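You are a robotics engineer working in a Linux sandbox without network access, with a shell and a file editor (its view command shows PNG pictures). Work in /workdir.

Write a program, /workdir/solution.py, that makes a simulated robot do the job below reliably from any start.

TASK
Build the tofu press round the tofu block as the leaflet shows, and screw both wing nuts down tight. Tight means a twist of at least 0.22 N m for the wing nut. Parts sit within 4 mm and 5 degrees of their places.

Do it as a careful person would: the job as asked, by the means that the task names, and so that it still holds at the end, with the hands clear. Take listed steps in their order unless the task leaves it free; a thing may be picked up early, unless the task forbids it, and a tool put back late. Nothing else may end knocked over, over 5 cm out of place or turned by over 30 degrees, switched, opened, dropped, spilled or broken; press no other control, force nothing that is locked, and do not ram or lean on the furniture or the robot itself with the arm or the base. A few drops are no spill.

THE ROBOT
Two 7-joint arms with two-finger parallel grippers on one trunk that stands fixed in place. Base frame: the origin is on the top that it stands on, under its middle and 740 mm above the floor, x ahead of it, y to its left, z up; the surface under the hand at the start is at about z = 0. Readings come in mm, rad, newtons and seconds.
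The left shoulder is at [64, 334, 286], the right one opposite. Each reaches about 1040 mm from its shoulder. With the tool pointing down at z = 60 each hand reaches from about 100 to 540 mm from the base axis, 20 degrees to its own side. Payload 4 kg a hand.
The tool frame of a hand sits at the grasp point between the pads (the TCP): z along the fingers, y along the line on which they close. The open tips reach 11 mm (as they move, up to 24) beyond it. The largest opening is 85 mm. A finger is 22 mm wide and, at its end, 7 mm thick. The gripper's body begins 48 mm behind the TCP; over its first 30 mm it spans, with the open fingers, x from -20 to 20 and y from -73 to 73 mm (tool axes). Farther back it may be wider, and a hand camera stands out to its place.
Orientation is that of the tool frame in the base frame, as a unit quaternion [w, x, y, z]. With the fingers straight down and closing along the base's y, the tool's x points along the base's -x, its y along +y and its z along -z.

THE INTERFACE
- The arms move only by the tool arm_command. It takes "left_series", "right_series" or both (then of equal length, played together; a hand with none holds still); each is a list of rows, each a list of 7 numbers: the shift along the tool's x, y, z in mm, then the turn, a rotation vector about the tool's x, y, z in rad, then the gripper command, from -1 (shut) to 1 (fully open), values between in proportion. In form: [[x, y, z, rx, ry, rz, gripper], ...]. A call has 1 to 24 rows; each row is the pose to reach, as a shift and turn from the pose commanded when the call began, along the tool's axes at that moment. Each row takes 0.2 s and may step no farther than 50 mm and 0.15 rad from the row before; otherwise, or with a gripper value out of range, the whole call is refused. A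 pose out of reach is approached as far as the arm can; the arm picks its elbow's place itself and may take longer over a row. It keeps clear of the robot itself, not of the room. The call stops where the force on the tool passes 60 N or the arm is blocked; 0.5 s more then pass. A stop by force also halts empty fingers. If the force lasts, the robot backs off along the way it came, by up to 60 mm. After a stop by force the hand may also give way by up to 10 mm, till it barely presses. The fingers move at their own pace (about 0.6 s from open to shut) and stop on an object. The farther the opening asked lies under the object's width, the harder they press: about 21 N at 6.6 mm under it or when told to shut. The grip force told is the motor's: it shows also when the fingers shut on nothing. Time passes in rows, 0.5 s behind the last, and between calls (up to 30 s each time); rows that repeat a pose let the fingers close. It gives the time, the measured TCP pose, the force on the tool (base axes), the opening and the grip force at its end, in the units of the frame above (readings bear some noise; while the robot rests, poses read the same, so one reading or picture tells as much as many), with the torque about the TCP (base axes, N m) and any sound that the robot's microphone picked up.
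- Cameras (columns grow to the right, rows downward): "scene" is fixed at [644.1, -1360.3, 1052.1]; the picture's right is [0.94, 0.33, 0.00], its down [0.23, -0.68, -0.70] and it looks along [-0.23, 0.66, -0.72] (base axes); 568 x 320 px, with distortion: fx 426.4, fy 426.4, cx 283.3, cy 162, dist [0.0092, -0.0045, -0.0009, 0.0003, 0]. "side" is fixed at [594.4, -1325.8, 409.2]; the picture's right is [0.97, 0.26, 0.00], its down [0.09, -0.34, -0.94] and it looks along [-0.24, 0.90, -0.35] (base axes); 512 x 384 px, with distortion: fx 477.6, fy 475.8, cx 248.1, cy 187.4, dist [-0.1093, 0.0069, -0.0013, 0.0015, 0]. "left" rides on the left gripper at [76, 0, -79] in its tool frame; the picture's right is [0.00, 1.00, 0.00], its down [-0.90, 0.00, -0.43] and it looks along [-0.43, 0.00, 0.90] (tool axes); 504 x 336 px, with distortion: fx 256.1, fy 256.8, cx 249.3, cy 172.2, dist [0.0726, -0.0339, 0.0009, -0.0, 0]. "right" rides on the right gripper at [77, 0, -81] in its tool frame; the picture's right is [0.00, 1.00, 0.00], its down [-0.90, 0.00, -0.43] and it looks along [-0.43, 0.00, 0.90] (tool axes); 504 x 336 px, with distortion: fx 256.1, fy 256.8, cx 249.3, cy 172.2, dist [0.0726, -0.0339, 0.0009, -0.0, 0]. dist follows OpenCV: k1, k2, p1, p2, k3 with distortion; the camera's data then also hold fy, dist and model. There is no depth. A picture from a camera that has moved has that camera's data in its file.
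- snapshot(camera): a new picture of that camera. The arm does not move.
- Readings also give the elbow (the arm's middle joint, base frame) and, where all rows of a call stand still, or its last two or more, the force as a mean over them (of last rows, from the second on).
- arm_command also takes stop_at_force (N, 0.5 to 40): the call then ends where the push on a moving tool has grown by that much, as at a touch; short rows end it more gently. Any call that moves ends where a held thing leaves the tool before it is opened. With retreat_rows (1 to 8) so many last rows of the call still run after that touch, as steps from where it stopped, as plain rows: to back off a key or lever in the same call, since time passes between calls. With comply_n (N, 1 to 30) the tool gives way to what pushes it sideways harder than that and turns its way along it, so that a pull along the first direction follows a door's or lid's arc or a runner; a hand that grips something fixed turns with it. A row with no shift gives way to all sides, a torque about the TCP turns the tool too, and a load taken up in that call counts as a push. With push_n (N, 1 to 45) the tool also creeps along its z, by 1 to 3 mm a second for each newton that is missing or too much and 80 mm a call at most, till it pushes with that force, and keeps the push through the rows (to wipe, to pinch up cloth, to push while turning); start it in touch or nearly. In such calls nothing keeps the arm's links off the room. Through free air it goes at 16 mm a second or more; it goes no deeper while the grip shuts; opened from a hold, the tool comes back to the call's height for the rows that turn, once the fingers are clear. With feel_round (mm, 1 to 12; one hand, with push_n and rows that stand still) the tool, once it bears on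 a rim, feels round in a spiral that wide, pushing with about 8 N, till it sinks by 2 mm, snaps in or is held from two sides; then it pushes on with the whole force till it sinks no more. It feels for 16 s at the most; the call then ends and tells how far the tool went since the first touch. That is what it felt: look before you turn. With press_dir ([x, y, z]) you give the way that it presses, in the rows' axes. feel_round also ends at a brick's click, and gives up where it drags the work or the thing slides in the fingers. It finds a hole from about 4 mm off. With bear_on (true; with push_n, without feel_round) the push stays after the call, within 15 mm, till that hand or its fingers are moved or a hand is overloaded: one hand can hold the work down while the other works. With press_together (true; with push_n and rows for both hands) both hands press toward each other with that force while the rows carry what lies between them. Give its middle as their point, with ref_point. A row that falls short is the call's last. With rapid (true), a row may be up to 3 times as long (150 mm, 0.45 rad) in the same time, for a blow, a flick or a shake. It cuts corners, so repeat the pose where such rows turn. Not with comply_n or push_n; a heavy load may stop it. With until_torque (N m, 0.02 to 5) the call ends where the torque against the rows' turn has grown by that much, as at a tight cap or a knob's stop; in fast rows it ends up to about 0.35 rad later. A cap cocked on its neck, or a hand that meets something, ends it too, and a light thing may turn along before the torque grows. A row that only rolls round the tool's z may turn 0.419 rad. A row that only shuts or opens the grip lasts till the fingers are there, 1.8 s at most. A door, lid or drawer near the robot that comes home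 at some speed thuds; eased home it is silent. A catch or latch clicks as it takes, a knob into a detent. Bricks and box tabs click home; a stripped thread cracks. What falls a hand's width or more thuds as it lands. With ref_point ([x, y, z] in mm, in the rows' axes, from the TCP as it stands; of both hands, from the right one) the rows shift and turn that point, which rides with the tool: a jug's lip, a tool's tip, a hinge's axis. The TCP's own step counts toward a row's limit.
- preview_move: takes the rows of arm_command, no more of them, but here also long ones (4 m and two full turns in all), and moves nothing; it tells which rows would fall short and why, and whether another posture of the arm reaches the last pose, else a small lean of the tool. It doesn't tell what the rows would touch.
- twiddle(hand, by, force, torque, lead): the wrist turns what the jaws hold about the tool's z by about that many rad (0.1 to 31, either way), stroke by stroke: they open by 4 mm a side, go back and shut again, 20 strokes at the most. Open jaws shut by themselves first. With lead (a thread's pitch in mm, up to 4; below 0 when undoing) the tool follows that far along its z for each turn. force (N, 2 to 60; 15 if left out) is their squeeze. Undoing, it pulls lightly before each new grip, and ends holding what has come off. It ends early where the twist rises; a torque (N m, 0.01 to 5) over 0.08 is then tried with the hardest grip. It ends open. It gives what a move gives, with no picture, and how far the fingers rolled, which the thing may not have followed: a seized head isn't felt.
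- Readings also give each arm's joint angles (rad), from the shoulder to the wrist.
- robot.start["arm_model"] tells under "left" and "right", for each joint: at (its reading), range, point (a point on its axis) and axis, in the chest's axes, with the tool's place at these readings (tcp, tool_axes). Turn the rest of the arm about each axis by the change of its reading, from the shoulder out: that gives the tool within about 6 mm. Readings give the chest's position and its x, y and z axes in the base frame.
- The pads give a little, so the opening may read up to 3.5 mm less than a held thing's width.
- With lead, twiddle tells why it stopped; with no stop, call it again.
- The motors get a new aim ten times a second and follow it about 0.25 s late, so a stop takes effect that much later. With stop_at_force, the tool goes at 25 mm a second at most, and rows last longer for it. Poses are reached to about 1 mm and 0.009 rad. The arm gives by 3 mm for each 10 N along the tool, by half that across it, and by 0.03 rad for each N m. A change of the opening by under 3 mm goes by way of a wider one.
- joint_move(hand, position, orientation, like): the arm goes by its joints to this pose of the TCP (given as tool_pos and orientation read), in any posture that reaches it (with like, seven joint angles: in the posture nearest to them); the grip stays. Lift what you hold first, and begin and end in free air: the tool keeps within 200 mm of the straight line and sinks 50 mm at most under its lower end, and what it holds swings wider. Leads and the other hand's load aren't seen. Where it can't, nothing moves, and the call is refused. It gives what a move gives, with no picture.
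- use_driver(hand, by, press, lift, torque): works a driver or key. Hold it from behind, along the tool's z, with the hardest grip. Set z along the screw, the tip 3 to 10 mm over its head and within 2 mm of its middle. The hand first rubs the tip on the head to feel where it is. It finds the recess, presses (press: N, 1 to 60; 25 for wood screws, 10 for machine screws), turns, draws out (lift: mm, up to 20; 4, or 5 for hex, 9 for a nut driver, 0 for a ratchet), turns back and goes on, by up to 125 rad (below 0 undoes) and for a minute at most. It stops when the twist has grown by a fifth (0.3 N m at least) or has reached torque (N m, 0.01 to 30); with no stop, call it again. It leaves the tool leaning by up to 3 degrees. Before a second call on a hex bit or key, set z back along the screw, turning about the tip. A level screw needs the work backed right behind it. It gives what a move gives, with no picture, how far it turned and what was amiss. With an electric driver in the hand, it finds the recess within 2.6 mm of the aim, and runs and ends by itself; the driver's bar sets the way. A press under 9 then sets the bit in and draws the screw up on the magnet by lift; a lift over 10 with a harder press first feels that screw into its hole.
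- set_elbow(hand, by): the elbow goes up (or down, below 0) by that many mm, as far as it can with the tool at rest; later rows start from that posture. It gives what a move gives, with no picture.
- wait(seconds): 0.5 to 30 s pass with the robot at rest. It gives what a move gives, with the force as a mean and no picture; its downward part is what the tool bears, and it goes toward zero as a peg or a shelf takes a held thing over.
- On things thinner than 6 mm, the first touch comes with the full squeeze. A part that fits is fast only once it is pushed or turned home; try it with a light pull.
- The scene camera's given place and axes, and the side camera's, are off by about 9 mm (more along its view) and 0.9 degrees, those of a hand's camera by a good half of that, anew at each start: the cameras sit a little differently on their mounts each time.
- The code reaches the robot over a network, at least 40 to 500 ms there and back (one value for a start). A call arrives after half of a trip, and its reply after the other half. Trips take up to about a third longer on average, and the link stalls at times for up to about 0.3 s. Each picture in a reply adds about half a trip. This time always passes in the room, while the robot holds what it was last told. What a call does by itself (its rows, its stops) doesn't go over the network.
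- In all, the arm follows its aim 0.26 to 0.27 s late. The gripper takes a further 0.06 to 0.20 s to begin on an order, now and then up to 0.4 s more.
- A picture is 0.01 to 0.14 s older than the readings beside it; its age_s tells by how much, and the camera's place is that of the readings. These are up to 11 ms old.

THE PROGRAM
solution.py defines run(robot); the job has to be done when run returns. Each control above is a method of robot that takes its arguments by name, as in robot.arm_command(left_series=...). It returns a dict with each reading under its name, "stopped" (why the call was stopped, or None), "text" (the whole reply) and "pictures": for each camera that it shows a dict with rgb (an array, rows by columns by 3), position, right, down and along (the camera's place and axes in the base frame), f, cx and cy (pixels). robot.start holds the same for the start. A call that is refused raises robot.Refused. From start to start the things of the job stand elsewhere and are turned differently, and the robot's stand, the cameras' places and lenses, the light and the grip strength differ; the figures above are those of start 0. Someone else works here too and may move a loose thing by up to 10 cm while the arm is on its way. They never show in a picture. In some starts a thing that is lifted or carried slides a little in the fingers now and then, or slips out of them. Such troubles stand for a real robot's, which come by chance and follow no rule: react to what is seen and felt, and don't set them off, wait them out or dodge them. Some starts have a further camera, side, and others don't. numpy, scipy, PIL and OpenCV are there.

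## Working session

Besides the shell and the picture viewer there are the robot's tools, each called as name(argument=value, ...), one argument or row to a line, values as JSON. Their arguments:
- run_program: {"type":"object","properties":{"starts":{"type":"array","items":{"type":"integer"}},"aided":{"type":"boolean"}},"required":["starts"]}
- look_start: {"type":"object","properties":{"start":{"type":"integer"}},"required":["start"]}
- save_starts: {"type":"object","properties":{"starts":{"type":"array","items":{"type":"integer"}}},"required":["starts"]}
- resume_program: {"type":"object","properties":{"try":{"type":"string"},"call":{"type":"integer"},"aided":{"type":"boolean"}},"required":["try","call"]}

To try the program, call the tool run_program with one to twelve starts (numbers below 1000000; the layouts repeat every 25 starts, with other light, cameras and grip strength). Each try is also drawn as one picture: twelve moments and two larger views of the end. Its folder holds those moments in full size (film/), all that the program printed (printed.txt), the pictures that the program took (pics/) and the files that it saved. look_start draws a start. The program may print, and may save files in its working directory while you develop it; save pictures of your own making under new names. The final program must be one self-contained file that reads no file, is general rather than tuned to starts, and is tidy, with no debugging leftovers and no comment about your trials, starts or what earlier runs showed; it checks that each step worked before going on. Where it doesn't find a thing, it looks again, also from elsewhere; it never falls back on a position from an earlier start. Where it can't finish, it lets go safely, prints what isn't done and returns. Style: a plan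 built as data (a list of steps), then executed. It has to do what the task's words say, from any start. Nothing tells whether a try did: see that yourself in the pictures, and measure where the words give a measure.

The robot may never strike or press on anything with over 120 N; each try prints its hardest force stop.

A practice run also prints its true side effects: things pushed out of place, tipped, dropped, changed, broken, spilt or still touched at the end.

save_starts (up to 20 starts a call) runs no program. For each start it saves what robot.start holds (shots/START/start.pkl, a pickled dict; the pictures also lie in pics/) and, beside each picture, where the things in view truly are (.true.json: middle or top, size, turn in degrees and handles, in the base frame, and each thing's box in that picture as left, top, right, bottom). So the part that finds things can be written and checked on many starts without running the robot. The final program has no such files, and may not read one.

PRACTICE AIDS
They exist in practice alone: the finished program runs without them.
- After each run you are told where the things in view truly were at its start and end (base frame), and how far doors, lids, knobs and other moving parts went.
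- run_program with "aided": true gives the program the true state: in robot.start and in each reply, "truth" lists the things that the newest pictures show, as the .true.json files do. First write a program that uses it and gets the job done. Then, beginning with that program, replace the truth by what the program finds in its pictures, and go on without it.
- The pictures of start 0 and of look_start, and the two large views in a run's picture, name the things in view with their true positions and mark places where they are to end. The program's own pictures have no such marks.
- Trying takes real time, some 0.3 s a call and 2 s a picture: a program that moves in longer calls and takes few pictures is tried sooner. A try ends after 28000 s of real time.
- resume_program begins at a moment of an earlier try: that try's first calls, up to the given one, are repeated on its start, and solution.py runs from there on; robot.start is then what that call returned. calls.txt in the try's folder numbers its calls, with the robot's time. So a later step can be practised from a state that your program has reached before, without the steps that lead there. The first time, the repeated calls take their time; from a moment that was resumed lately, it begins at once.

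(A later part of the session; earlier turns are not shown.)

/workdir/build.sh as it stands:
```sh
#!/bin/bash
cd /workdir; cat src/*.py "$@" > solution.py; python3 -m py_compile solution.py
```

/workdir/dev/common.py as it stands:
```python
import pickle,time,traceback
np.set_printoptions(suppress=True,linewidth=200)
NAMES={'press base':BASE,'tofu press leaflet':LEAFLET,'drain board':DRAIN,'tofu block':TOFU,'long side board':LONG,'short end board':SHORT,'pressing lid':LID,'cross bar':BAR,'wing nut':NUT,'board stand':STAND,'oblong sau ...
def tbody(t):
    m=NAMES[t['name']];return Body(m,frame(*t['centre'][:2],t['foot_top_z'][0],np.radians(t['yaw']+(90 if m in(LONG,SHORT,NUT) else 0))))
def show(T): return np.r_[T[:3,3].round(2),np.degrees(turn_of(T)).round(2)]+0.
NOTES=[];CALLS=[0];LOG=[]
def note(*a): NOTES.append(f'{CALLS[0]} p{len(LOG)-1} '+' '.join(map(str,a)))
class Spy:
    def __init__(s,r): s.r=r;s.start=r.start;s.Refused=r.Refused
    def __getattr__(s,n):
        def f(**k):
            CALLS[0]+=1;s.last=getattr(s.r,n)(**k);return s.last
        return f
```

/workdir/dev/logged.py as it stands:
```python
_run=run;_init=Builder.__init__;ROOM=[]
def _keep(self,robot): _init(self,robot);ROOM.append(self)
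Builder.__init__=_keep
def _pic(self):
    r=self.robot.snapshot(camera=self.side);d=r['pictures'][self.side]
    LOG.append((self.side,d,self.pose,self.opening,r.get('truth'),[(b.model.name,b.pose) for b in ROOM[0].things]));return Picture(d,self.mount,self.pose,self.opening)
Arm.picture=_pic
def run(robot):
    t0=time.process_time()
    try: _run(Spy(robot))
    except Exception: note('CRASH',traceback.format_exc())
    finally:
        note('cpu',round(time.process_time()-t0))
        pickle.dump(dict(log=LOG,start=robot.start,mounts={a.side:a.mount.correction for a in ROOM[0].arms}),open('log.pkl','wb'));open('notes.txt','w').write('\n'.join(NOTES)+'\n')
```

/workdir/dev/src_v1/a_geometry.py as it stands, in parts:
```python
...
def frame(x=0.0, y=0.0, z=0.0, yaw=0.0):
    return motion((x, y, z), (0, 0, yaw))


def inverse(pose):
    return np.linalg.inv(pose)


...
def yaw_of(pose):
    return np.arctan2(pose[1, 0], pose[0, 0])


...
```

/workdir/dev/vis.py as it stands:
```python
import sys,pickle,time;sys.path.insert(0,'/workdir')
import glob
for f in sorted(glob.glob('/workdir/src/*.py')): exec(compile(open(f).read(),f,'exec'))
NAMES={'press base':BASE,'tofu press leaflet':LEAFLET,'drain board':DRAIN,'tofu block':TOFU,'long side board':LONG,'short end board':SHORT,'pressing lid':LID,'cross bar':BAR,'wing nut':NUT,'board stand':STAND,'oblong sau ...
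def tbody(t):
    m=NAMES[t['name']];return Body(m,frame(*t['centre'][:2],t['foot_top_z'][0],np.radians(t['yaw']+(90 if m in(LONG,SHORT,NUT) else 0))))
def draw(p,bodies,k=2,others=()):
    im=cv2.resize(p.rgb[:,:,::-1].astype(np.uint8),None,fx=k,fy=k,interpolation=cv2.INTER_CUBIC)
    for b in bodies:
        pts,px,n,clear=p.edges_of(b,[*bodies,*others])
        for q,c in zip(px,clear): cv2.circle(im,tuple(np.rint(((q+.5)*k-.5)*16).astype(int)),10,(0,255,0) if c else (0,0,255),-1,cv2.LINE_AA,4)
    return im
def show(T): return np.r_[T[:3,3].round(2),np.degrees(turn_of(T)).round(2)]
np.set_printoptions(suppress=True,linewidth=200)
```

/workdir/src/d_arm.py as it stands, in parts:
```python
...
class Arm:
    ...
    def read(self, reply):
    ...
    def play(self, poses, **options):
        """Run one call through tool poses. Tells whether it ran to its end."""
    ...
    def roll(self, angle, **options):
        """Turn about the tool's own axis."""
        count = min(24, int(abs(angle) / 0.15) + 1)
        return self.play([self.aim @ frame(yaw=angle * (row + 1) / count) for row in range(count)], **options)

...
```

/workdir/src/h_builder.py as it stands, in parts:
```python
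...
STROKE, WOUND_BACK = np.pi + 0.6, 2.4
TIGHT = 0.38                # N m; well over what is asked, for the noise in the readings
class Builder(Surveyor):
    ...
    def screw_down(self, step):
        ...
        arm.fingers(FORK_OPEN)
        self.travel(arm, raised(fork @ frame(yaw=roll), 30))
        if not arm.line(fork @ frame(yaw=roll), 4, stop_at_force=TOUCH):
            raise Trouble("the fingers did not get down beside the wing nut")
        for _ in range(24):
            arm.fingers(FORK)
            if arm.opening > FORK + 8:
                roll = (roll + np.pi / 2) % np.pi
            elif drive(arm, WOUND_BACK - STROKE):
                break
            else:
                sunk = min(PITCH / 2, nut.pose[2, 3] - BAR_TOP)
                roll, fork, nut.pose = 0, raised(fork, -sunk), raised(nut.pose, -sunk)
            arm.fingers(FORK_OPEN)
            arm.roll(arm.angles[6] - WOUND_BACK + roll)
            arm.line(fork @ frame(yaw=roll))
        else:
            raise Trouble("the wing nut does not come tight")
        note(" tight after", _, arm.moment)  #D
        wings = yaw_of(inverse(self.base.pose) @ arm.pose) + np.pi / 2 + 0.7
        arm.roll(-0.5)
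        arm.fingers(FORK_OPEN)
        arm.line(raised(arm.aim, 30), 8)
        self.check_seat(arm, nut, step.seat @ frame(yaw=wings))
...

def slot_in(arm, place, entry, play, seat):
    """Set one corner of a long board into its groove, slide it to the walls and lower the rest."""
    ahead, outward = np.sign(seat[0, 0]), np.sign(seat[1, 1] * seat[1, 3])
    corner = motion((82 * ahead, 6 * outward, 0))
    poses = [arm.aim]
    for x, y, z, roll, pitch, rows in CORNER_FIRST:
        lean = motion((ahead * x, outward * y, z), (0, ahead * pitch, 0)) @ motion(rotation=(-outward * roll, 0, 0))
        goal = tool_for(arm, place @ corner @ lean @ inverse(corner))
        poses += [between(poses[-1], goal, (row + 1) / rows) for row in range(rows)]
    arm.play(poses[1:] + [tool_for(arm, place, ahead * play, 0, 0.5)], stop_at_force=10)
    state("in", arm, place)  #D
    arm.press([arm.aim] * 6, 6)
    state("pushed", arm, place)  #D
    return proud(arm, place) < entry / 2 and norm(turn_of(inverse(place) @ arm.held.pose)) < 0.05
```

```bash
cd /workdir && cat dev/x3.py; cat dev/t4.py; cat dev/t6.py; cat dev/data.py; cat dev/pv.py; cat runs/019*/notes.txt | head -80; ls runs | tail -30
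```

```text
WHERE=('015_start13',43,NUT)
def trial(room,arm):
    now=inverse(room.base.pose)@arm.pose@arm.grip
    seat=frame(ROD_X,0,137,yaw_of(now))
    def state(w): note(w,show(inverse(room.base.pose@seat)@arm.pose)[:3],arm.force,arm.moment,arm.opening,round(arm.angles[6],3),str(arm.stopped)[:120])
    def tr():
        arm.picture()
        note('   T',[(t['centre'],t['foot_top_z'][0],t['yaw'],t['tilt']) for t in LOG[-1][4] if t['name'] in('wing nut','press base') and t['centre'][2]>30])
    arm.swing(arm.chain.solve(room.goal(arm,seat,z=15)))
    arm.line(room.goal(arm,seat,z=-2),1,stop_at_force=2.5);state('touch');tr()
    arm.fingers(56);arm.line(raised(arm.aim,30));tr()
    rod=apply(room.base.pose,(ROD_X,0,0));lean=.18
    def fork(z,roll): return frame(*rod[:2],z+7,.6)@motion(rotation=(0,-lean,0))@FINGERS_DOWN@frame(z=-tip_reach(22),yaw=roll)
    mid=arm.chain.solve(fork(137,1.0))[6]+1.0;a=mid-2.4;note(arm.chain.solve(fork(137,a)))
    a0=a+(yaw_of(fork(137,a))-yaw_of(room.base.pose@seat)-np.pi/2)%np.pi
    arm.swing(arm.chain.solve(fork(167,a0)));arm.fingers(58);z=137
    arm.line(fork(z,a0),4,stop_at_force=3)
    for k in range(18):
        arm.fingers(22);state('shut')
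        n=10 if k<10 else 48
        P=[fork(z,r) for r in np.linspace(a0,a+np.pi+.6,n+1)[1:]];a0=a
        ok=all(arm.play(P[i:i+24],until_torque=.12) for i in range(0,n,24));state(f'stroke {k}')
        if k<3 or k>9: tr()
        if not ok: break
        arm.fingers(58);z=max(130,z-.625)
        arm.play([P[-1]@frame(yaw=-(np.pi+.6)*(i+1)/10) for i in range(10)]+[fork(z,a)])
    for k in range(40):
        arm.play([arm.aim@frame(yaw=.02)]*3);state('step')
        if k%3==2: tr()
        if abs(arm.moment[2])>.8: break
    arm.fingers(60);state('open');tr()
exec(open('/workdir/dev/data.py').read())
class R: pass
def err(pose,m,T):
    t=min((b for b in T if b.model is m),key=lambda b:apart(b.pose,pose),default=None)
    if t is None: return 999,0
    e=inverse(t.pose)@pose;return round(norm(e[:3,3]),1),round(np.degrees(wrap(yaw_of(e),2*np.pi if m in(STAND,LEAFLET) else np.pi)))
def one(r):
    L,P=load(r);T=[tbody(t) for t in L['truth']];o=R();o.start=L['start'];room=Room(o);M=Mount()
    for p in P: p.mount=M
    mid=np.mean([a.pose[:2,3] for a in room.arms],0);out={};t0=time.time();n=4
    for i,m in enumerate((BASE,STAND,4,LEAFLET,8,BAR,LID,TOFU,DRAIN,SAUCER,NUT,NUT)):
        if m in(4,8):
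            n=m;calibrate(P[:n],[b for b in room.things if b.model in(BASE,STAND)],room.obstacles());out[f'cal{m}']=f'{err(room.things[0].pose,BASE,T)[0]}';continue
        DEBUG.clear();b=find(P[:n],m,room.obstacles(),mid,650)
        if b: room.things+=[b,*b.load]
        D=sorted(DEBUG,key=lambda d:-d[0]-d[1]);ok=lambda p:err(p,m,T)[0]<20 and abs(err(p,m,T)[1])<15
        g=[d[:2] for d in D if ok(d[2])][:1];w=[d[:2] for d in D if not ok(d[2])][:1];f=lambda l:''.join(f'{100*a:.0f}+{100*b:.0f}' for a,b in l)
        out[f'{i}{m.name[-6:]}']=f"{err(b.pose,m,T)[0] if b else 'NONE'}({f(g)}|{f(w)})"
    out['t']=f'{r[9:]}:{time.time()-t0:.0f}s';return out
if __name__=='__main__':
    from multiprocessing import Pool;cv2.setNumThreads(1)
    O=Pool(2).map(one,runs(*sys.argv[1:]))
    for k in O[0]: print(k,*[o[k] for o in O])
# in-hand check on old aided logs
exec(open('/workdir/dev/data.py').read())
class R: pass
def note(*a): OUT.append(a)
for r in runs('015'):
    L,P=load(r);o=R();o.start=L['start'];room=Builder(o);first=None
    for i,l in enumerate(L['log']):
        for t in l[4]:
            m=NAMES.get(t['name'])
            if m in HOLDS and norm(np.array(t['centre'])-l[2][:3,3])<70 and any(abs(h.width-l[3])<3 for h in HOLDS[m]):
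                room.things=[Body(BYNAME[n],p) for n,p in l[5]];arm=[a for a in room.arms if a.side==l[0]][0];arm.pose=l[2];arm.opening=l[3]
                if abs(L['log'][i-1][3]-l[3])>3:
                    near=L['log'][i-1][2];k=min((k for k,b in enumerate(room.things) if b.model is m),key=lambda k:apart(room.things[k].pose,near));b=room.things[k]
                    first=inverse(min((tt for c,h,tt in tools_on(m)),key=lambda tt:distance(raised(b.pose@tt,HOVER),near)))
                arm.held=room.things[k];room.first_grip=first;arm.picture=lambda:P[i];OUT=[];room.check_grip(arm)
                c=(0,0,{TOFU:18,NUT:10.6}.get(m,m.height/2));R3=arm.held.pose[:3,:3]
                e0=(apply(l[2]@first,c)-t['centre'])@R3;e=(apply(arm.held.pose,c)-t['centre'])@R3
                if np.abs(e).max()>1.0 or np.abs(e0).max()>1.5 or OUT[0][3]<.8: print(r[9:],i,m.name,'before',e0.round(1),'after',e.round(1),OUT[0][1][4],t['tilt'],*OUT[0][2:4])
exec(open('/workdir/dev/pv.py').read().split("if __name__")[0])
sys.path.insert(0,'/workdir/dev');from lay import truth
import os
def layout(run): return [tbody(t) for t in truth(int(run.split('start')[1])%25) if t['name'] in NAMES]
def runs(*pre): return [os.path.basename(d) for p in pre for d in sorted(glob.glob(f'/workdir/runs/{p}*')) if os.path.exists(d+'/log.pkl')]
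# usage: pv.py run i j k ...   (i+ : draw the model as known at the next picture; i- : no overlay)
exec(open('/workdir/dev/vis.py').read())
BYNAME={m.name:m for m in NAMES.values()}
def load(run):
    d=sorted(glob.glob(f'/workdir/runs/{run}*'))[0] if '_' not in run else f'/workdir/runs/{run}'
    L=pickle.load(open(d+'/log.pkl','rb'));M={}
    for k,v in L['mounts'].items(): M[k]=Mount();M[k].correction=v;M[k].known=not np.allclose(v,np.eye(4))
    return L,[Picture(l[1],M[l[0]],l[2],l[3]) for l in L['log']]
if __name__=='__main__':
    L,P=load(sys.argv[1]);ims=[];n=len(sys.argv)-2;k=2 if n==1 else 1.4 if n<=4 else 1;c=min(n,2) if n<=4 else 3
    for a in sys.argv[2:]:
        i=int(a.strip('+-t'))
        B=[] if '-' in a else [tbody(t) for t in L['log'][i][4] if t['name'] in NAMES] if 't' in a else [Body(BYNAME[n],p) for n,p in L['log'][min(i+('+' in a),len(P)-1)][5] if n in BYNAME]
        im=draw(P[i],B,k);cv2.putText(im,a,(5,20),0,.6,(0,255,255));ims.append(im)
    while len(ims)%c: ims.append(ims[0]*0)
    cv2.imwrite('/workdir/pics/z.png',np.vstack([np.hstack(ims[i:i+c]) for i in range(0,len(ims),c)]))
3 p-1 touch [ 0.68  0.15 28.8 ] [0.4 0.  0.2] [ 0.08 -0.04  0.02] 46.1 -0.641 stopped in row 16 (right hand): the force on the tool changed by as much as was asked; the commanded pose now lies on th
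4 p0    T [([370.0, -99.0, 148.0], 137.0, 90.0, 0), ([370.0, 0.0, 71.0], 0.0, -90.0, 0)]
7 p1    T [([370.0, -99.0, 148.0], 137.0, 90.0, 0), ([370.0, 0.0, 71.0], 0.0, -90.0, 0)]
7 p1 [0.64332163 0.24987432 0.         2.10244886 0.01351223 0.60957808 2.39990056]
11 p1 shut [ 2.89  2.64 30.5 ] [-0.5 -0.8  0.5] [ 0.01 -0.03  0.01] 22.6 0.918 None
12 p1 stroke 0 [ 3.88  2.24 30.4 ] [-1.6  2.5  0.2] [0.04 0.01 0.03] 22.9 -1.012 None
13 p2    T [([370.0, -99.0, 148.0], 137.0, -3.0, 0), ([370.0, 0.0, 71.0], 0.0, -90.0, 0)]
16 p2 shut [ 4.39  2.64 29.9 ] [-0.4 -0.6  0. ] [0.06 0.   0.02] 21.7 1.417 None
17 p2 stroke 1 [ 3.38  2.04 30.2 ] [-1.  -1.3  1.2] [0.01 0.02 0.02] 22.4 -0.497 None
18 p3    T [([370.0, -99.0, 147.0], 137.0, 176.0, 0), ([370.0, 0.0, 71.0], 0.0, -90.0, 0)]
21 p3 shut [ 4.09  2.64 30.  ] [-0.3 -0.2 -0.2] [ 0.   -0.01  0.02] 22.1 1.435 None
22 p3 stroke 2 [ 4.28  2.24 30.4 ] [-1.1 -1.3  0. ] [-0.06  0.03  0.03] 22.1 -0.471 None
23 p4    T [([370.0, -99.0, 146.0], 136.0, -4.0, 0), ([370.0, 0.0, 71.0], 0.0, -90.0, 0)]
26 p4 shut [ 2.48  2.25 29.7 ] [ 0.  -0.5 -0.5] [0.01 0.01 0.03] 22.1 1.447 None
27 p4 stroke 3 [ 3.78  0.94 29.7 ] [-1.7 -1.8  0.8] [-0.06  0.02  0.03] 22.0 -0.438 None
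30 p4 shut [ 3.48  1.54 27.6 ] [0.  0.  0.2] [-0.02  0.03  0.01] 22.2 1.466 None
31 p4 stroke 4 [ 2.58  2.15 29.  ] [ 0.2  0.4 -0.9] [ 0.    0.   -0.01] 22.2 -0.407 None
34 p4 shut [ 2.68  2.25 28.3 ] [0.4 0.3 0. ] [ 0.    0.01 -0.02] 22.6 1.503 None
35 p4 stroke 5 [ 4.28  1.74 28.1 ] [-0.4 -1.8  0.8] [-0.08  0.01 -0.01] 22.6 -0.4 None
38 p4 shut [ 4.19  2.64 27.2 ] [-0.5  0.  -0.4] [ 0.    0.   -0.01] 22.5 1.513 None
39 p4 stroke 6 [ 3.38  1.84 28.  ] [-0.5 -1.9  0.3] [-0.05  0.03  0.01] 22.8 -0.361 None
42 p4 shut [ 2.69  2.55 26.3 ] [-0.9  0.8  0.2] [0.02 0.05 0.01] 22.5 1.543 None
43 p4 stroke 7 [ 3.08  2.14 28.  ] [0.  2.7 0.9] [ 0.01 -0.01 -0.01] 22.7 -0.33 None
46 p4 shut [ 4.59  3.04 25.4 ] [0.6 0.  0.6] [ 0.   -0.01  0.  ] 22.0 1.559 None
47 p4 stroke 8 [ 4.38  2.14 26.4 ] [-1.   1.1  0.9] [0.01 0.01 0.02] 22.0 -0.311 None
50 p4 shut [ 2.68  1.95 26.3 ] [-0.5 -0.1 -0.4] [-0.03 -0.01 -0.01] 22.0 1.578 None
51 p4 stroke 9 [ 3.58  1.84 25.1 ] [-0.9 -1.2  2.4] [-0.06  0.07  0.01] 22.3 -0.288 None
54 p4 shut [ 3.58  2.24 24.  ] [-0.5 -0.1 -0.4] [-0.03 -0.01 -0.03] 22.0 1.599 None
56 p4 stroke 10 [ 2.48  2.05 24.4 ] [-0.9  0.8 -0.6] [0.01 0.01 0.02] 22.4 -1.443 None
57 p5    T [([369.0, -99.0, 141.0], 131.0, -3.0, 0), ([370.0, 0.0, 71.0], 0.0, -90.0, 0)]
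60 p5 shut [ 3.58  1.84 24.2 ] [ 0.5 -0.2  0.7] [0.01 0.02 0.01] 22.5 1.319 None
62 p5 stroke 11 [ 2.79  2.45 23.6 ] [ 0.   2.2 -0.9] [ 0.02 -0.01  0.03] 22.2 -1.686 None
63 p6    T [([369.0, -99.0, 141.0], 130.0, 175.0, 0), ([370.0, 0.0, 71.0], 0.0, -90.0, 0)]
66 p6 shut [ 2.69  3.05 24.2 ] [-0.1  0.2 -0.6] [ 0.   -0.05  0.  ] 22.3 1.241 None
68 p6 stroke 12 [ 3.09  2.84 23.7 ] [0.  0.8 0.2] [0.   0.   0.07] 21.7 -0.649 stopped in row 6 (right hand): the torque grew by the amount asked; the commanded pose is now the measured one
69 p7    T [([369.0, -99.0, 140.0], 130.0, 82.0, 0), ([370.0, 0.0, 71.0], 0.0, -90.0, 0)]
70 p7 step [ 3.09  2.84 23.6 ] [-0.5  0.6  0.3] [-0.01  0.04  0.1 ] 22.2 -0.667 None
71 p7 step [ 3.09  2.84 23.5 ] [ 0.4 -0.1 -0.1] [-0.02  0.08  0.16] 23.1 -0.681 None
72 p7 step [ 3.09  2.74 23.5 ] [ 0.5 -1.4  0.1] [0.   0.02 0.15] 23.1 -0.7 None
73 p8    T [([369.0, -99.0, 140.0], 130.0, 80.0, 0), ([370.0, 0.0, 71.0], 0.0, -90.0, 0)]
74 p8 step [ 3.19  2.74 23.6 ] [ 2.4  0.3 -0.1] [-0.02  0.    0.12] 23.1 -0.712 None
75 p8 step [ 3.09  2.64 23.6 ] [1.1 0.2 0. ] [-0.01  0.    0.17] 22.9 -0.723 None
76 p8 step [ 3.09  2.64 23.7 ] [ 0.3 -0.6  0.2] [-0.01  0.03  0.17] 22.9 -0.738 None
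77 p9    T [([369.0, -99.0, 140.0], 130.0, 77.0, 0), ([370.0, 0.0, 71.0], 0.0, -90.0, 0)]
78 p9 step [ 3.09  2.64 23.7 ] [ 0.  -0.5  0.9] [0.01 0.03 0.16] 22.9 -0.754 None
79 p9 step [ 3.09  2.64 23.7 ] [-0.1 -0.2  0.8] [0.02 0.05 0.15] 22.9 -0.764 None
80 p9 step [ 3.09  2.54 23.7 ] [0.3 0.7 0.9] [-0.01  0.1   0.23] 22.9 -0.78 None
81 p10    T [([369.0, -99.0, 140.0], 130.0, 75.0, 0), ([370.0, 0.0, 71.0], 0.0, -90.0, 0)]
82 p10 step [ 3.19  2.84 23.7 ] [ 0.   2.9 -0.3] [0.01 0.05 0.23] 23.7 -0.794 None
83 p10 step [ 3.19  2.84 23.7 ] [-1.7  2.5  0.3] [0.03 0.1  0.28] 23.7 -0.806 None
84 p10 step [ 3.19  2.84 23.7 ] [-1.9  1.3  3. ] [0.01 0.09 0.28] 23.7 -0.819 None
85 p11    T [([369.0, -99.0, 140.0], 130.0, 72.0, 0), ([370.0, 0.0, 71.0], 0.0, -90.0, 0)]
86 p11 step [ 3.19  2.84 23.7 ] [-1.6  2.   2.9] [0.02 0.06 0.28] 23.8 -0.834 None
87 p11 step [ 3.19  2.84 23.7 ] [-3.3  0.   0.4] [-0.03  0.17  0.3 ] 23.8 -0.853 None
88 p11 step [ 3.09  2.94 23.6 ] [-3.   0.5  0.1] [-0.04  0.13  0.33] 23.8 -0.862 None
89 p12    T [([369.0, -99.0, 140.0], 130.0, 70.0, 0), ([370.0, 0.0, 71.0], 0.0, -90.0, 0)]
90 p12 step [ 3.29  2.84 23.6 ] [ 0.6 -1.1  0.4] [0.01 0.08 0.31] 23.8 -0.887 None
91 p12 step [ 3.19  2.94 23.6 ] [-2.4  0.3  0.5] [-0.05  0.19  0.38] 23.8 -0.894 None
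92 p12 step [ 3.19  2.94 23.6 ] [-2.9  0.2 -0.3] [0.03 0.15 0.42] 24.4 -0.908 None
93 p13    T [([369.0, -99.0, 140.0], 130.0, 67.0, 0), ([370.0, 0.0, 71.0], 0.0, -90.0, 0)]
94 p13 step [ 3.19  2.84 23.6 ] [-2.6  0.1  0.5] [0.01 0.16 0.42] 24.4 -0.922 None
95 p13 step [ 3.09  2.84 23.6 ] [-3.5 -2.5  2.1] [-0.04  0.2   0.42] 24.4 -0.935 None
96 p13 step [ 3.09  2.74 23.6 ] [-2.3 -1.3 -0.4] [0.04 0.16 0.43] 24.8 -0.967 None
97 p14    T [([369.0, -99.0, 140.0], 130.0, 64.0, 0), ([370.0, 0.0, 71.0], 0.0, -90.0, 0)]
98 p14 step [ 3.09  2.74 23.6 ] [-3.3  0.5 -0.1] [-0.05  0.17  0.43] 24.8 -0.983 None
99 p14 step [ 3.09  2.74 23.6 ] [ 0.3 -0.4  0.7] [-0.07  0.16  0.49] 24.8 -0.998 None
100 p14 step [ 3.19  2.64 23.6 ] [-3.  -2.2  2.5] [-0.07  0.21  0.5 ] 25.3 -1.018 None
101 p15    T [([369.0, -99.0, 140.0], 130.0, 61.0, 0), ([370.0, 0.0, 71.0], 0.0, -90.0, 0)]
102 p15 step [ 3.19  2.64 23.5 ] [0.4 1.7 3.5] [0.04 0.13 0.54] 25.3 -1.028 None
103 p15 step [ 3.19  2.74 23.5 ] [0.5 2.2 1.8] [0.   0.16 0.54] 25.3 -1.042 None
104 p15 step [ 3.29  2.74 23.5 ] [ 1.3  2.9 -0.8] [0.14 0.12 0.56] 25.3 -1.054 None
105 p16    T [([369.0, -99.0, 140.0], 130.0, 58.0, 0), ([370.0, 0.0, 71.0], 0.0, -90.0, 0)]
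106 p16 step [ 3.19  2.74 23.5 ] [-1.9  2.2  0.1] [0.05 0.2  0.62] 25.3 -1.065 None
107 p16 step [ 3.29  2.74 23.4 ] [-2.1  1.1  0.1] [0.13 0.18 0.65] 25.3 -1.086 None
108 p16 step [ 3.29  2.74 23.4 ] [-2.7  0.5  1.7] [-0.08  0.3   0.66] 25.7 -1.096 None
109 p17    T [([369.0, -99.0, 140.0], 130.0, 56.0, 0), ([370.0, 0.0, 71.0], 0.0, -90.0, 0)]
110 p17 step [ 3.19  2.64 23.4 ] [-4.6 -0.8  2.5] [0.14 0.17 0.71] 25.7 -1.11 None
111 p17 step [ 3.79  2.64 23.1 ] [-1.7  0.2 -0.1] [0.02 0.16 0.69] 25.7 -1.129 None
112 p17 step [ 3.69  2.54 23.1 ] [-2.7 -2.2  0.1] [0.01 0.19 0.75] 26.0 -1.143 None
113 p18    T [([369.0, -99.0, 140.0], 130.0, 53.0, 0), ([370.0, 0.0, 71.0], 0.0, -90.0, 0)]
015_start105
015_start119
015_start122
015_start13
016_start13
017_start13
018_start13
019_start13
020_start1
020_start10
020_start12
020_start15
020_start18
020_start2
020_start21
020_start22
020_start24
020_start4
020_start6
020_start8
021_start1
021_start10
021_start15
021_start18
021_start2
021_start21
021_start24
021_start4
021_start6
021_start8
```

```bash
cd /workdir && python3 - <<'E'
import re
p='src/h_builder.py';s=open(p).read()
s=s.replace("""            elif drive(arm, WOUND_BACK - STROKE):
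""","""            elif drive(arm, fork):
""")
s=s.replace("""            arm.roll(arm.angles[6] - WOUND_BACK + roll)
""","""            arm.roll(roll - rolled(arm, fork))
""")
s=s.replace('''def slot_in(''','''def rolled(arm, fork):
    return (yaw_of(inverse(fork) @ arm.aim) + 0.5) % (2 * np.pi) - 0.5


def drive(arm, fork):
    """Turn a nut through one stroke, and on in small steps once it bites. Tells whether it is tight."""
    for _ in range(4):
        if arm.roll(STROKE - rolled(arm, fork), until_torque=0.15):
            note("  stroke", arm.angles.round(2), arm.force, arm.moment)  #D
            break
        twists = [arm.moment[2]]
        while rolled(arm, fork) < STROKE + 0.8 and (len(twists) < 5 or np.mean(twists[-3:]) > 0.06):
            arm.play([arm.aim @ frame(yaw=0.04)] * 3)
            twists.append(arm.moment[2])
            if min(twists[-2:]) > TIGHT:
                note("  twists", twists, arm.force, arm.opening)  #D
                return True
        note("  false stop", twists)  #D
    return False


def slot_in(''')
open(p,'w').write(s)
E
./build.sh dev/common.py dev/logged.py; cat dev/vis.py | head -20; OMP_NUM_THREADS=1 python3 dev/t4.py 021
```

```text
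import sys,pickle,time;sys.path.insert(0,'/workdir')
import glob
for f in sorted(glob.glob('/workdir/src/*.py')): exec(compile(open(f).read(),f,'exec'))
NAMES={'press base':BASE,'tofu press leaflet':LEAFLET,'drain board':DRAIN,'tofu block':TOFU,'long side board':LONG,'short end board':SHORT,'pressing lid':LID,'cross bar':BAR,'wing nut':NUT,'board stand':STAND,'oblong saucer':SAUCER}
def tbody(t):
    m=NAMES[t['name']];return Body(m,frame(*t['centre'][:2],t['foot_top_z'][0],np.radians(t['yaw']+(90 if m in(LONG,SHORT,NUT) else 0))))
def draw(p,bodies,k=2,others=()):
    im=cv2.resize(p.rgb[:,:,::-1].astype(np.uint8),None,fx=k,fy=k,interpolation=cv2.INTER_CUBIC)
    for b in bodies:
        pts,px,n,clear=p.edges_of(b,[*bodies,*others])
        for q,c in zip(px,clear): cv2.circle(im,tuple(np.rint(((q+.5)*k-.5)*16).astype(int)),10,(0,255,0) if c else (0,0,255),-1,cv2.LINE_AA,4)
    return im
def show(T): return np.r_[T[:3,3].round(2),np.degrees(turn_of(T)).round(2)]
np.set_printoptions(suppress=True,linewidth=200)
0s base 3.0(85+99|) 8.8(84+99|) 6.8(85+99|) 4.5(85+100|) 8.1(68+100|) 3.7(79+99|) 1.0(78+91|) 8.0(78+91|) 3.0(86+99|) 5.0(83+94|)
1 stand 0.6(73+88|73+54) 8.8(70+82|70+57) 6.9(76+87|76+51) 3.6(71+89|71+60) 7.0(65+96|65+51) 2.8(80+90|80+49) 2.0(79+89|79+57) 8.2(62+90|62+52) 3.6(69+90|69+49) 4.0(77+87|77+60)
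cal4 0.6 1.3 0.6 0.7 2.0 0.9 0.3 0.3 1.3 2.7
3eaflet 5.6(85+77|) 13.3(63+95|73+33) 3.0(95+86|) 4.9(101+96|) 1.3(71+75|65+22) 3.6(108+93|76+27) 4.4(93+92|77+24) 1.6(131+72|) 1.0(108+84|77+66) 3.6(97+94|)
cal8 1.0 1.0 0.5 0.7 0.4 0.8 0.2 0.4 0.8 1.0
5ss bar 0.6(92+100|74+56) 0.7(91+99|72+62) 1.1(94+98|75+58) 0.6(92+97|73+60) 0.1(93+100|68+58) 0.8(93+95|73+61) 0.5(93+100|73+51) 0.3(94+98|75+52) 0.4(80+92|63+56) 0.9(94+97|74+53)
6ng lid 1.3(74+95|64+41) 1.1(71+85|64+38) 0.7(66+89|55+37) 0.3(57+88|55+59) 0.8(67+86|) 0.5(64+82|45+44) 0.0(81+87|65+38) 0.7(63+84|) 0.5(78+84|64+43) 0.8(74+82|)
7 block 1.0(87+91|) 5.6(88+93|) 4.6(94+87|) 7.5(85+83|) 4.5(96+78|) 0.9(98+81|) 6.0(90+89|) 1.0(93+85|) 5.1(88+85|) 2.3(96+86|)
8 board 0.9(86+99|) 0.9(86+93|) 0.6(86+89|) 0.6(82+100|) 0.2(53+100|44+73) 0.4(73+92|) 1.0(90+95|) 0.8(65+89|48+51) 0.7(90+89|) 1.1(72+83|)
9saucer 1.2(72+90|) 2.7(73+90|) 6.9(83+90|) 7.3(52+90|) 3.2(80+90|) 2.3(98+90|) 3.6(60+90|) 5.0(85+90|) 0.9(80+90|) 4.2(99+90|)
10ng nut 1.2(96+97|72+64) 1.0(92+93|76+39) 0.2(90+99|) 0.5(92+91|69+66) 0.3(88+90|64+72) 0.6(88+100|70+46) 0.3(92+94|66+34) 0.5(83+98|65+27) 1.0(83+98|69+40) 0.3(90+98|69+39)
11ng nut 1.7(79+99|72+64) 1.3(85+96|76+39) 1.3(90+94|) 0.3(87+91|69+66) 1.5(90+86|64+72) 0.5(86+90|70+46) 0.2(91+87|66+34) 0.6(79+98|64+57) 0.9(81+83|64+59) 0.7(86+96|69+39)
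t 1:23s 10:23s 15:21s 18:23s 2:23s 21:22s 24:24s 4:22s 6:23s 8:25s
```

run_program(
  starts=[15,18,6,119,114,100],
)

```text
start 15: the program ran to its end; ended at 1363 s after 490 calls; force stops 0; side effects: none; picture: runs/022_start15/film.png
truly, at the start (base frame, mm): drain board middle [695.0, 160.0, 8.0], turned -38.0 degrees; tofu block middle [204.0, 79.0, 22.0], turned -90.0 degrees; long side board middle [408.0, -38.0, 43.0], turned -82.0 degrees; long side board middle [415.0, -85.0, 43.0], turned -82.0 degrees; short end board middle [396.0, 57.0, 40.0], turned -82.0 degrees; short end board middle [402.0, 10.0, 40.0], turned -82.0 degrees; pressing lid middle [534.0, 216.0, 20.0], turned -41.0 degrees; cross bar middle [838.0, 15.0, 8.0], turned -72.0 degrees; wing nut middle [841.0, 189.0, 11.0], turned 166.0 degrees; wing nut middle [598.0, 97.0, 11.0], turned -124.0 degrees; board stand middle [405.0, -14.0, 8.0], turned -172.0 degrees; tofu press leaflet middle [682.0, -254.0, 133.0], turned 178.0 degrees; oblong saucer middle [204.0, 79.0, 5.0], turned -87.0 degrees; press base middle [650.0, -20.0, 71.0], turned -180.0 degrees
truly, at the end (base frame, mm): drain board middle [650.0, -21.0, 30.0], turned 0.0 degrees; tofu block middle [650.0, -21.0, 56.0], turned 180.0 degrees; long side board middle [649.0, -56.0, 53.0], turned -91.0 degrees; long side board middle [650.0, 15.0, 53.0], turned -91.0 degrees; short end board middle [711.0, -21.0, 56.0], turned 180.0 degrees; short end board middle [589.0, -20.0, 56.0], turned 0.0 degrees; pressing lid middle [649.0, -21.0, 94.0], turned -1.0 degrees; cross bar middle [650.0, -21.0, 122.0], turned 0.0 degrees; wing nut middle [749.0, -21.0, 140.0], turned 126.0 degrees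; wing nut middle [551.0, -20.0, 140.0], turned -151.0 degrees
The press is built and both wing nuts are tight.

start 18: the program ran to its end; ended at 1276 s after 495 calls; force stops 0; side effects: none; picture: runs/022_start18/film.png
truly, at the start (base frame, mm): drain board middle [96.0, -69.0, 8.0], turned -32.0 degrees; tofu block middle [664.0, -610.0, 22.0], turned -115.0 degrees; long side board middle [564.0, -403.0, 43.0], turned 48.0 degrees; long side board middle [596.0, -367.0, 43.0], turned 48.0 degrees; short end board middle [499.0, -474.0, 40.0], turned 48.0 degrees; short end board middle [531.0, -438.0, 40.0], turned 48.0 degrees; pressing lid middle [175.0, -382.0, 20.0], turned -35.0 degrees; cross bar middle [256.0, -127.0, 8.0], turned 34.0 degrees; wing nut middle [344.0, -516.0, 11.0], turned 65.0 degrees; wing nut middle [542.0, -186.0, 11.0], turned 91.0 degrees; tofu press leaflet middle [615.0, -56.0, 133.0], turned -47.0 degrees; board stand middle [547.0, -421.0, 8.0], turned -42.0 degrees; press base middle [403.0, -233.0, 71.0], turned -45.0 degrees; oblong saucer middle [651.0, -623.0, 5.0], turned 64.0 degrees
truly, at the end (base frame, mm): drain board middle [403.0, -234.0, 30.0], turned -45.0 degrees; tofu block middle [403.0, -234.0, 56.0], turned -45.0 degrees; long side board middle [428.0, -208.0, 53.0], turned 45.0 degrees; long side board middle [377.0, -259.0, 53.0], turned 45.0 degrees; short end board middle [359.0, -190.0, 56.0], turned 135.0 degrees; short end board middle [445.0, -277.0, 56.0], turned 135.0 degrees; pressing lid middle [402.0, -233.0, 94.0], turned -45.0 degrees; cross bar middle [402.0, -233.0, 122.0], turned -45.0 degrees; wing nut middle [333.0, -163.0, 140.0], turned 108.0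 degrees; wing nut middle [473.0, -303.0, 140.0], turned 50.0 degrees
The press is built and both wing nuts are tight.

start 6: the program ran to its end; ended at 1477 s after 491 calls; force stops 0; side effects: none; picture: runs/022_start6/film.png
truly, at the start (base frame, mm): drain board middle [425.0, 310.0, 8.0], turned -147.0 degrees; tofu block middle [427.0, -437.0, 22.0], turned 19.0 degrees; long side board middle [335.0, -244.0, 43.0], turned -4.0 degrees; long side board middle [383.0, -248.0, 43.0], turned -4.0 degrees; short end board middle [239.0, -238.0, 40.0], turned -4.0 degrees; short end board middle [287.0, -241.0, 40.0], turned -4.0 degrees; pressing lid middle [233.0, -65.0, 20.0], turned 89.0 degrees; cross bar middle [348.0, 192.0, 8.0], turned -7.0 degrees; wing nut middle [107.0, 11.0, 11.0], turned -21.0 degrees; wing nut middle [78.0, 65.0, 11.0], turned -164.0 degrees; tofu press leaflet middle [633.0, -106.0, 133.0], turned -93.0 degrees; oblong saucer middle [427.0, -437.0, 5.0], turned 22.0 degrees; board stand middle [311.0, -243.0, 8.0], turned -94.0 degrees; press base middle [370.0, 0.0, 71.0], turned -90.0 degrees
truly, at the end (base frame, mm): drain board middle [370.0, 1.0, 30.0], turned -90.0 degrees; tofu block middle [370.0, 1.0, 56.0], turned 90.0 degrees; long side board middle [405.0, 1.0, 53.0], turned 0.0 degrees; long side board middle [334.0, 1.0, 53.0], turned 0.0 degrees; short end board middle [370.0, 62.0, 56.0], turned 90.0 degrees; short end board middle [369.0, -60.0, 56.0], turned -90.0 degrees; pressing lid middle [370.0, 1.0, 94.0], turned 89.0 degrees; cross bar middle [369.0, 1.0, 122.0], turned -91.0 degrees; wing nut middle [369.0, -99.0, 140.0], turned -55.0 degrees; wing nut middle [370.0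, 99.0, 140.0], turned 152.0 degrees
The press is built and both wing nuts are tight.

start 119: the program ran to its end; ended at 1288 s after 525 calls; force stops 0; side effects: none; picture: runs/022_start119/film.png
truly, at the start (base frame, mm): drain board middle [339.0, 214.0, 8.0], turned 160.0 degrees; tofu block middle [339.0, -512.0, 18.0], turned 160.0 degrees; long side board middle [385.0, -240.0, 43.0], turned -1.0 degrees; long side board middle [433.0, -242.0, 43.0], turned -1.0 degrees; short end board middle [289.0, -238.0, 40.0], turned -1.0 degrees; short end board middle [337.0, -239.0, 40.0], turned -1.0 degrees; pressing lid middle [179.0, -137.0, 20.0], turned 34.0 degrees; cross bar middle [137.0, 141.0, 8.0], turned -167.0 degrees; wing nut middle [200.0, 250.0, 11.0], turned -114.0 degrees; wing nut middle [265.0, 11.0, 11.0], turned 36.0 degrees; tofu press leaflet middle [589.0, 38.0, 133.0], turned -91.0 degrees; press base middle [370.0, 0.0, 71.0], turned -90.0 degrees; board stand middle [361.0, -240.0, 8.0], turned -91.0 degrees; oblong saucer middle [310.0, -415.0, 5.0], turned 0.0 degrees
truly, at the end (base frame, mm): drain board middle [370.0, -1.0, 30.0], turned 90.0 degrees; tofu block middle [371.0, 1.0, 56.0], turned -91.0 degrees; long side board middle [406.0, -1.0, 53.0], turned -1.0 degrees; long side board middle [334.0, 0.0, 53.0], turned 0.0 degrees; short end board middle [370.0, 61.0, 56.0], turned 89.0 degrees; short end board middle [369.0, -61.0, 56.0], turned 90.0 degrees; pressing lid middle [371.0, -1.0, 94.0], turned 89.0 degrees; cross bar middle [371.0, 0.0, 122.0], turned 89.0 degrees; wing nut middle [371.0, 98.0, 140.0], turned -177.0 degrees; wing nut middle [369.0, -100.0, 140.0], turned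 2.0 degrees
set the drain board on the dowels: the drain board has been moved
The press is built and both wing nuts are tight.

start 114: the program ran to its end; ended at 1090 s after 475 calls; force stops 0; side effects: none; picture: runs/022_start114/film.png
truly, at the start (base frame, mm): drain board middle [188.0, -28.0, 8.0], turned -61.0 degrees; tofu block middle [365.0, -532.0, 18.0], turned -58.0 degrees; long side board middle [589.0, -396.0, 43.0], turned 42.0 degrees; long side board middle [625.0, -364.0, 43.0], turned 42.0 degrees; short end board middle [517.0, -459.0, 40.0], turned 42.0 degrees; short end board middle [553.0, -428.0, 40.0], turned 42.0 degrees; pressing lid middle [391.0, -316.0, 20.0], turned -47.0 degrees; cross bar middle [151.0, -142.0, 8.0], turned -28.0 degrees; wing nut middle [285.0, -409.0, 11.0], turned 103.0 degrees; wing nut middle [328.0, -33.0, 11.0], turned -37.0 degrees; tofu press leaflet middle [547.0, 54.0, 133.0], turned -34.0 degrees; press base middle [438.0, -198.0, 71.0], turned -45.0 degrees; board stand middle [571.0, -412.0, 8.0], turned -48.0 degrees; oblong saucer middle [690.0, -534.0, 5.0], turned 45.0 degrees
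truly, at the end (base frame, mm): drain board middle [439.0, -198.0, 30.0], turned -45.0 degrees; tofu block middle [439.0, -196.0, 56.0], turned -45.0 degrees; long side board middle [464.0, -172.0, 53.0], turned 45.0 degrees; long side board middle [413.0, -223.0, 53.0], turned 45.0 degrees; short end board middle [395.0, -154.0, 56.0], turned 135.0 degrees; short end board middle [482.0, -241.0, 56.0], turned 135.0 degrees; pressing lid middle [438.0, -197.0, 94.0], turned -45.0 degrees; cross bar middle [438.0, -198.0, 122.0], turned -45.0 degrees; wing nut middle [369.0, -128.0, 140.0], turned 105.0 degrees; wing nut middle [509.0, -268.0, 140.0], turned -104.0 degrees
The press is built and both wing nuts are tight.

start 100: the program ran to its end; ended at 1493 s after 572 calls; force stops 0; side effects: none; picture: runs/022_start100/film.png
truly, at the start (base frame, mm): drain board middle [204.0, -39.0, 8.0], turned 50.0 degrees; tofu block middle [688.0, -701.0, 18.0], turned -149.0 degrees; long side board middle [517.0, -470.0, 43.0], turned 34.0 degrees; long side board middle [557.0, -443.0, 43.0], turned 34.0 degrees; short end board middle [438.0, -524.0, 40.0], turned 34.0 degrees; short end board middle [478.0, -497.0, 40.0], turned 34.0 degrees; pressing lid middle [234.0, -399.0, 20.0], turned -134.0 degrees; cross bar middle [239.0, -148.0, 8.0], turned 49.0 degrees; wing nut middle [247.0, -495.0, 11.0], turned -133.0 degrees; wing nut middle [131.0, -150.0, 11.0], turned -13.0 degrees; tofu press leaflet middle [465.0, 0.0, 133.0], turned -45.0 degrees; board stand middle [497.0, -483.0, 8.0], turned -56.0 degrees; press base middle [368.0, -269.0, 71.0], turned -45.0 degrees; oblong saucer middle [619.0, -605.0, 5.0], turned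 45.0 degrees
truly, at the end (base frame, mm): drain board middle [368.0, -269.0, 30.0], turned -45.0 degrees; tofu block middle [368.0, -269.0, 56.0], turned -45.0 degrees; long side board middle [393.0, -244.0, 53.0], turned 45.0 degrees; long side board middle [342.0, -294.0, 53.0], turned 45.0 degrees; short end board middle [325.0, -226.0, 56.0], turned -45.0 degrees; short end board middle [411.0, -312.0, 56.0], turned 135.0 degrees; pressing lid middle [368.0, -269.0, 94.0], turned -45.0 degrees; cross bar middle [369.0, -269.0, 122.0], turned -45.0 degrees; wing nut middle [438.0, -339.0, 140.0], turned -132.0 degrees; wing nut middle [298.0, -199.0, 140.0], turned -13.0 degrees
slot the second short board over them: the short end board has been moved
slide the cross bar over the rods: the left arm has no free way
slide the cross bar over the rods: the left arm has no free way
The press is built and both wing nuts are tight.
```

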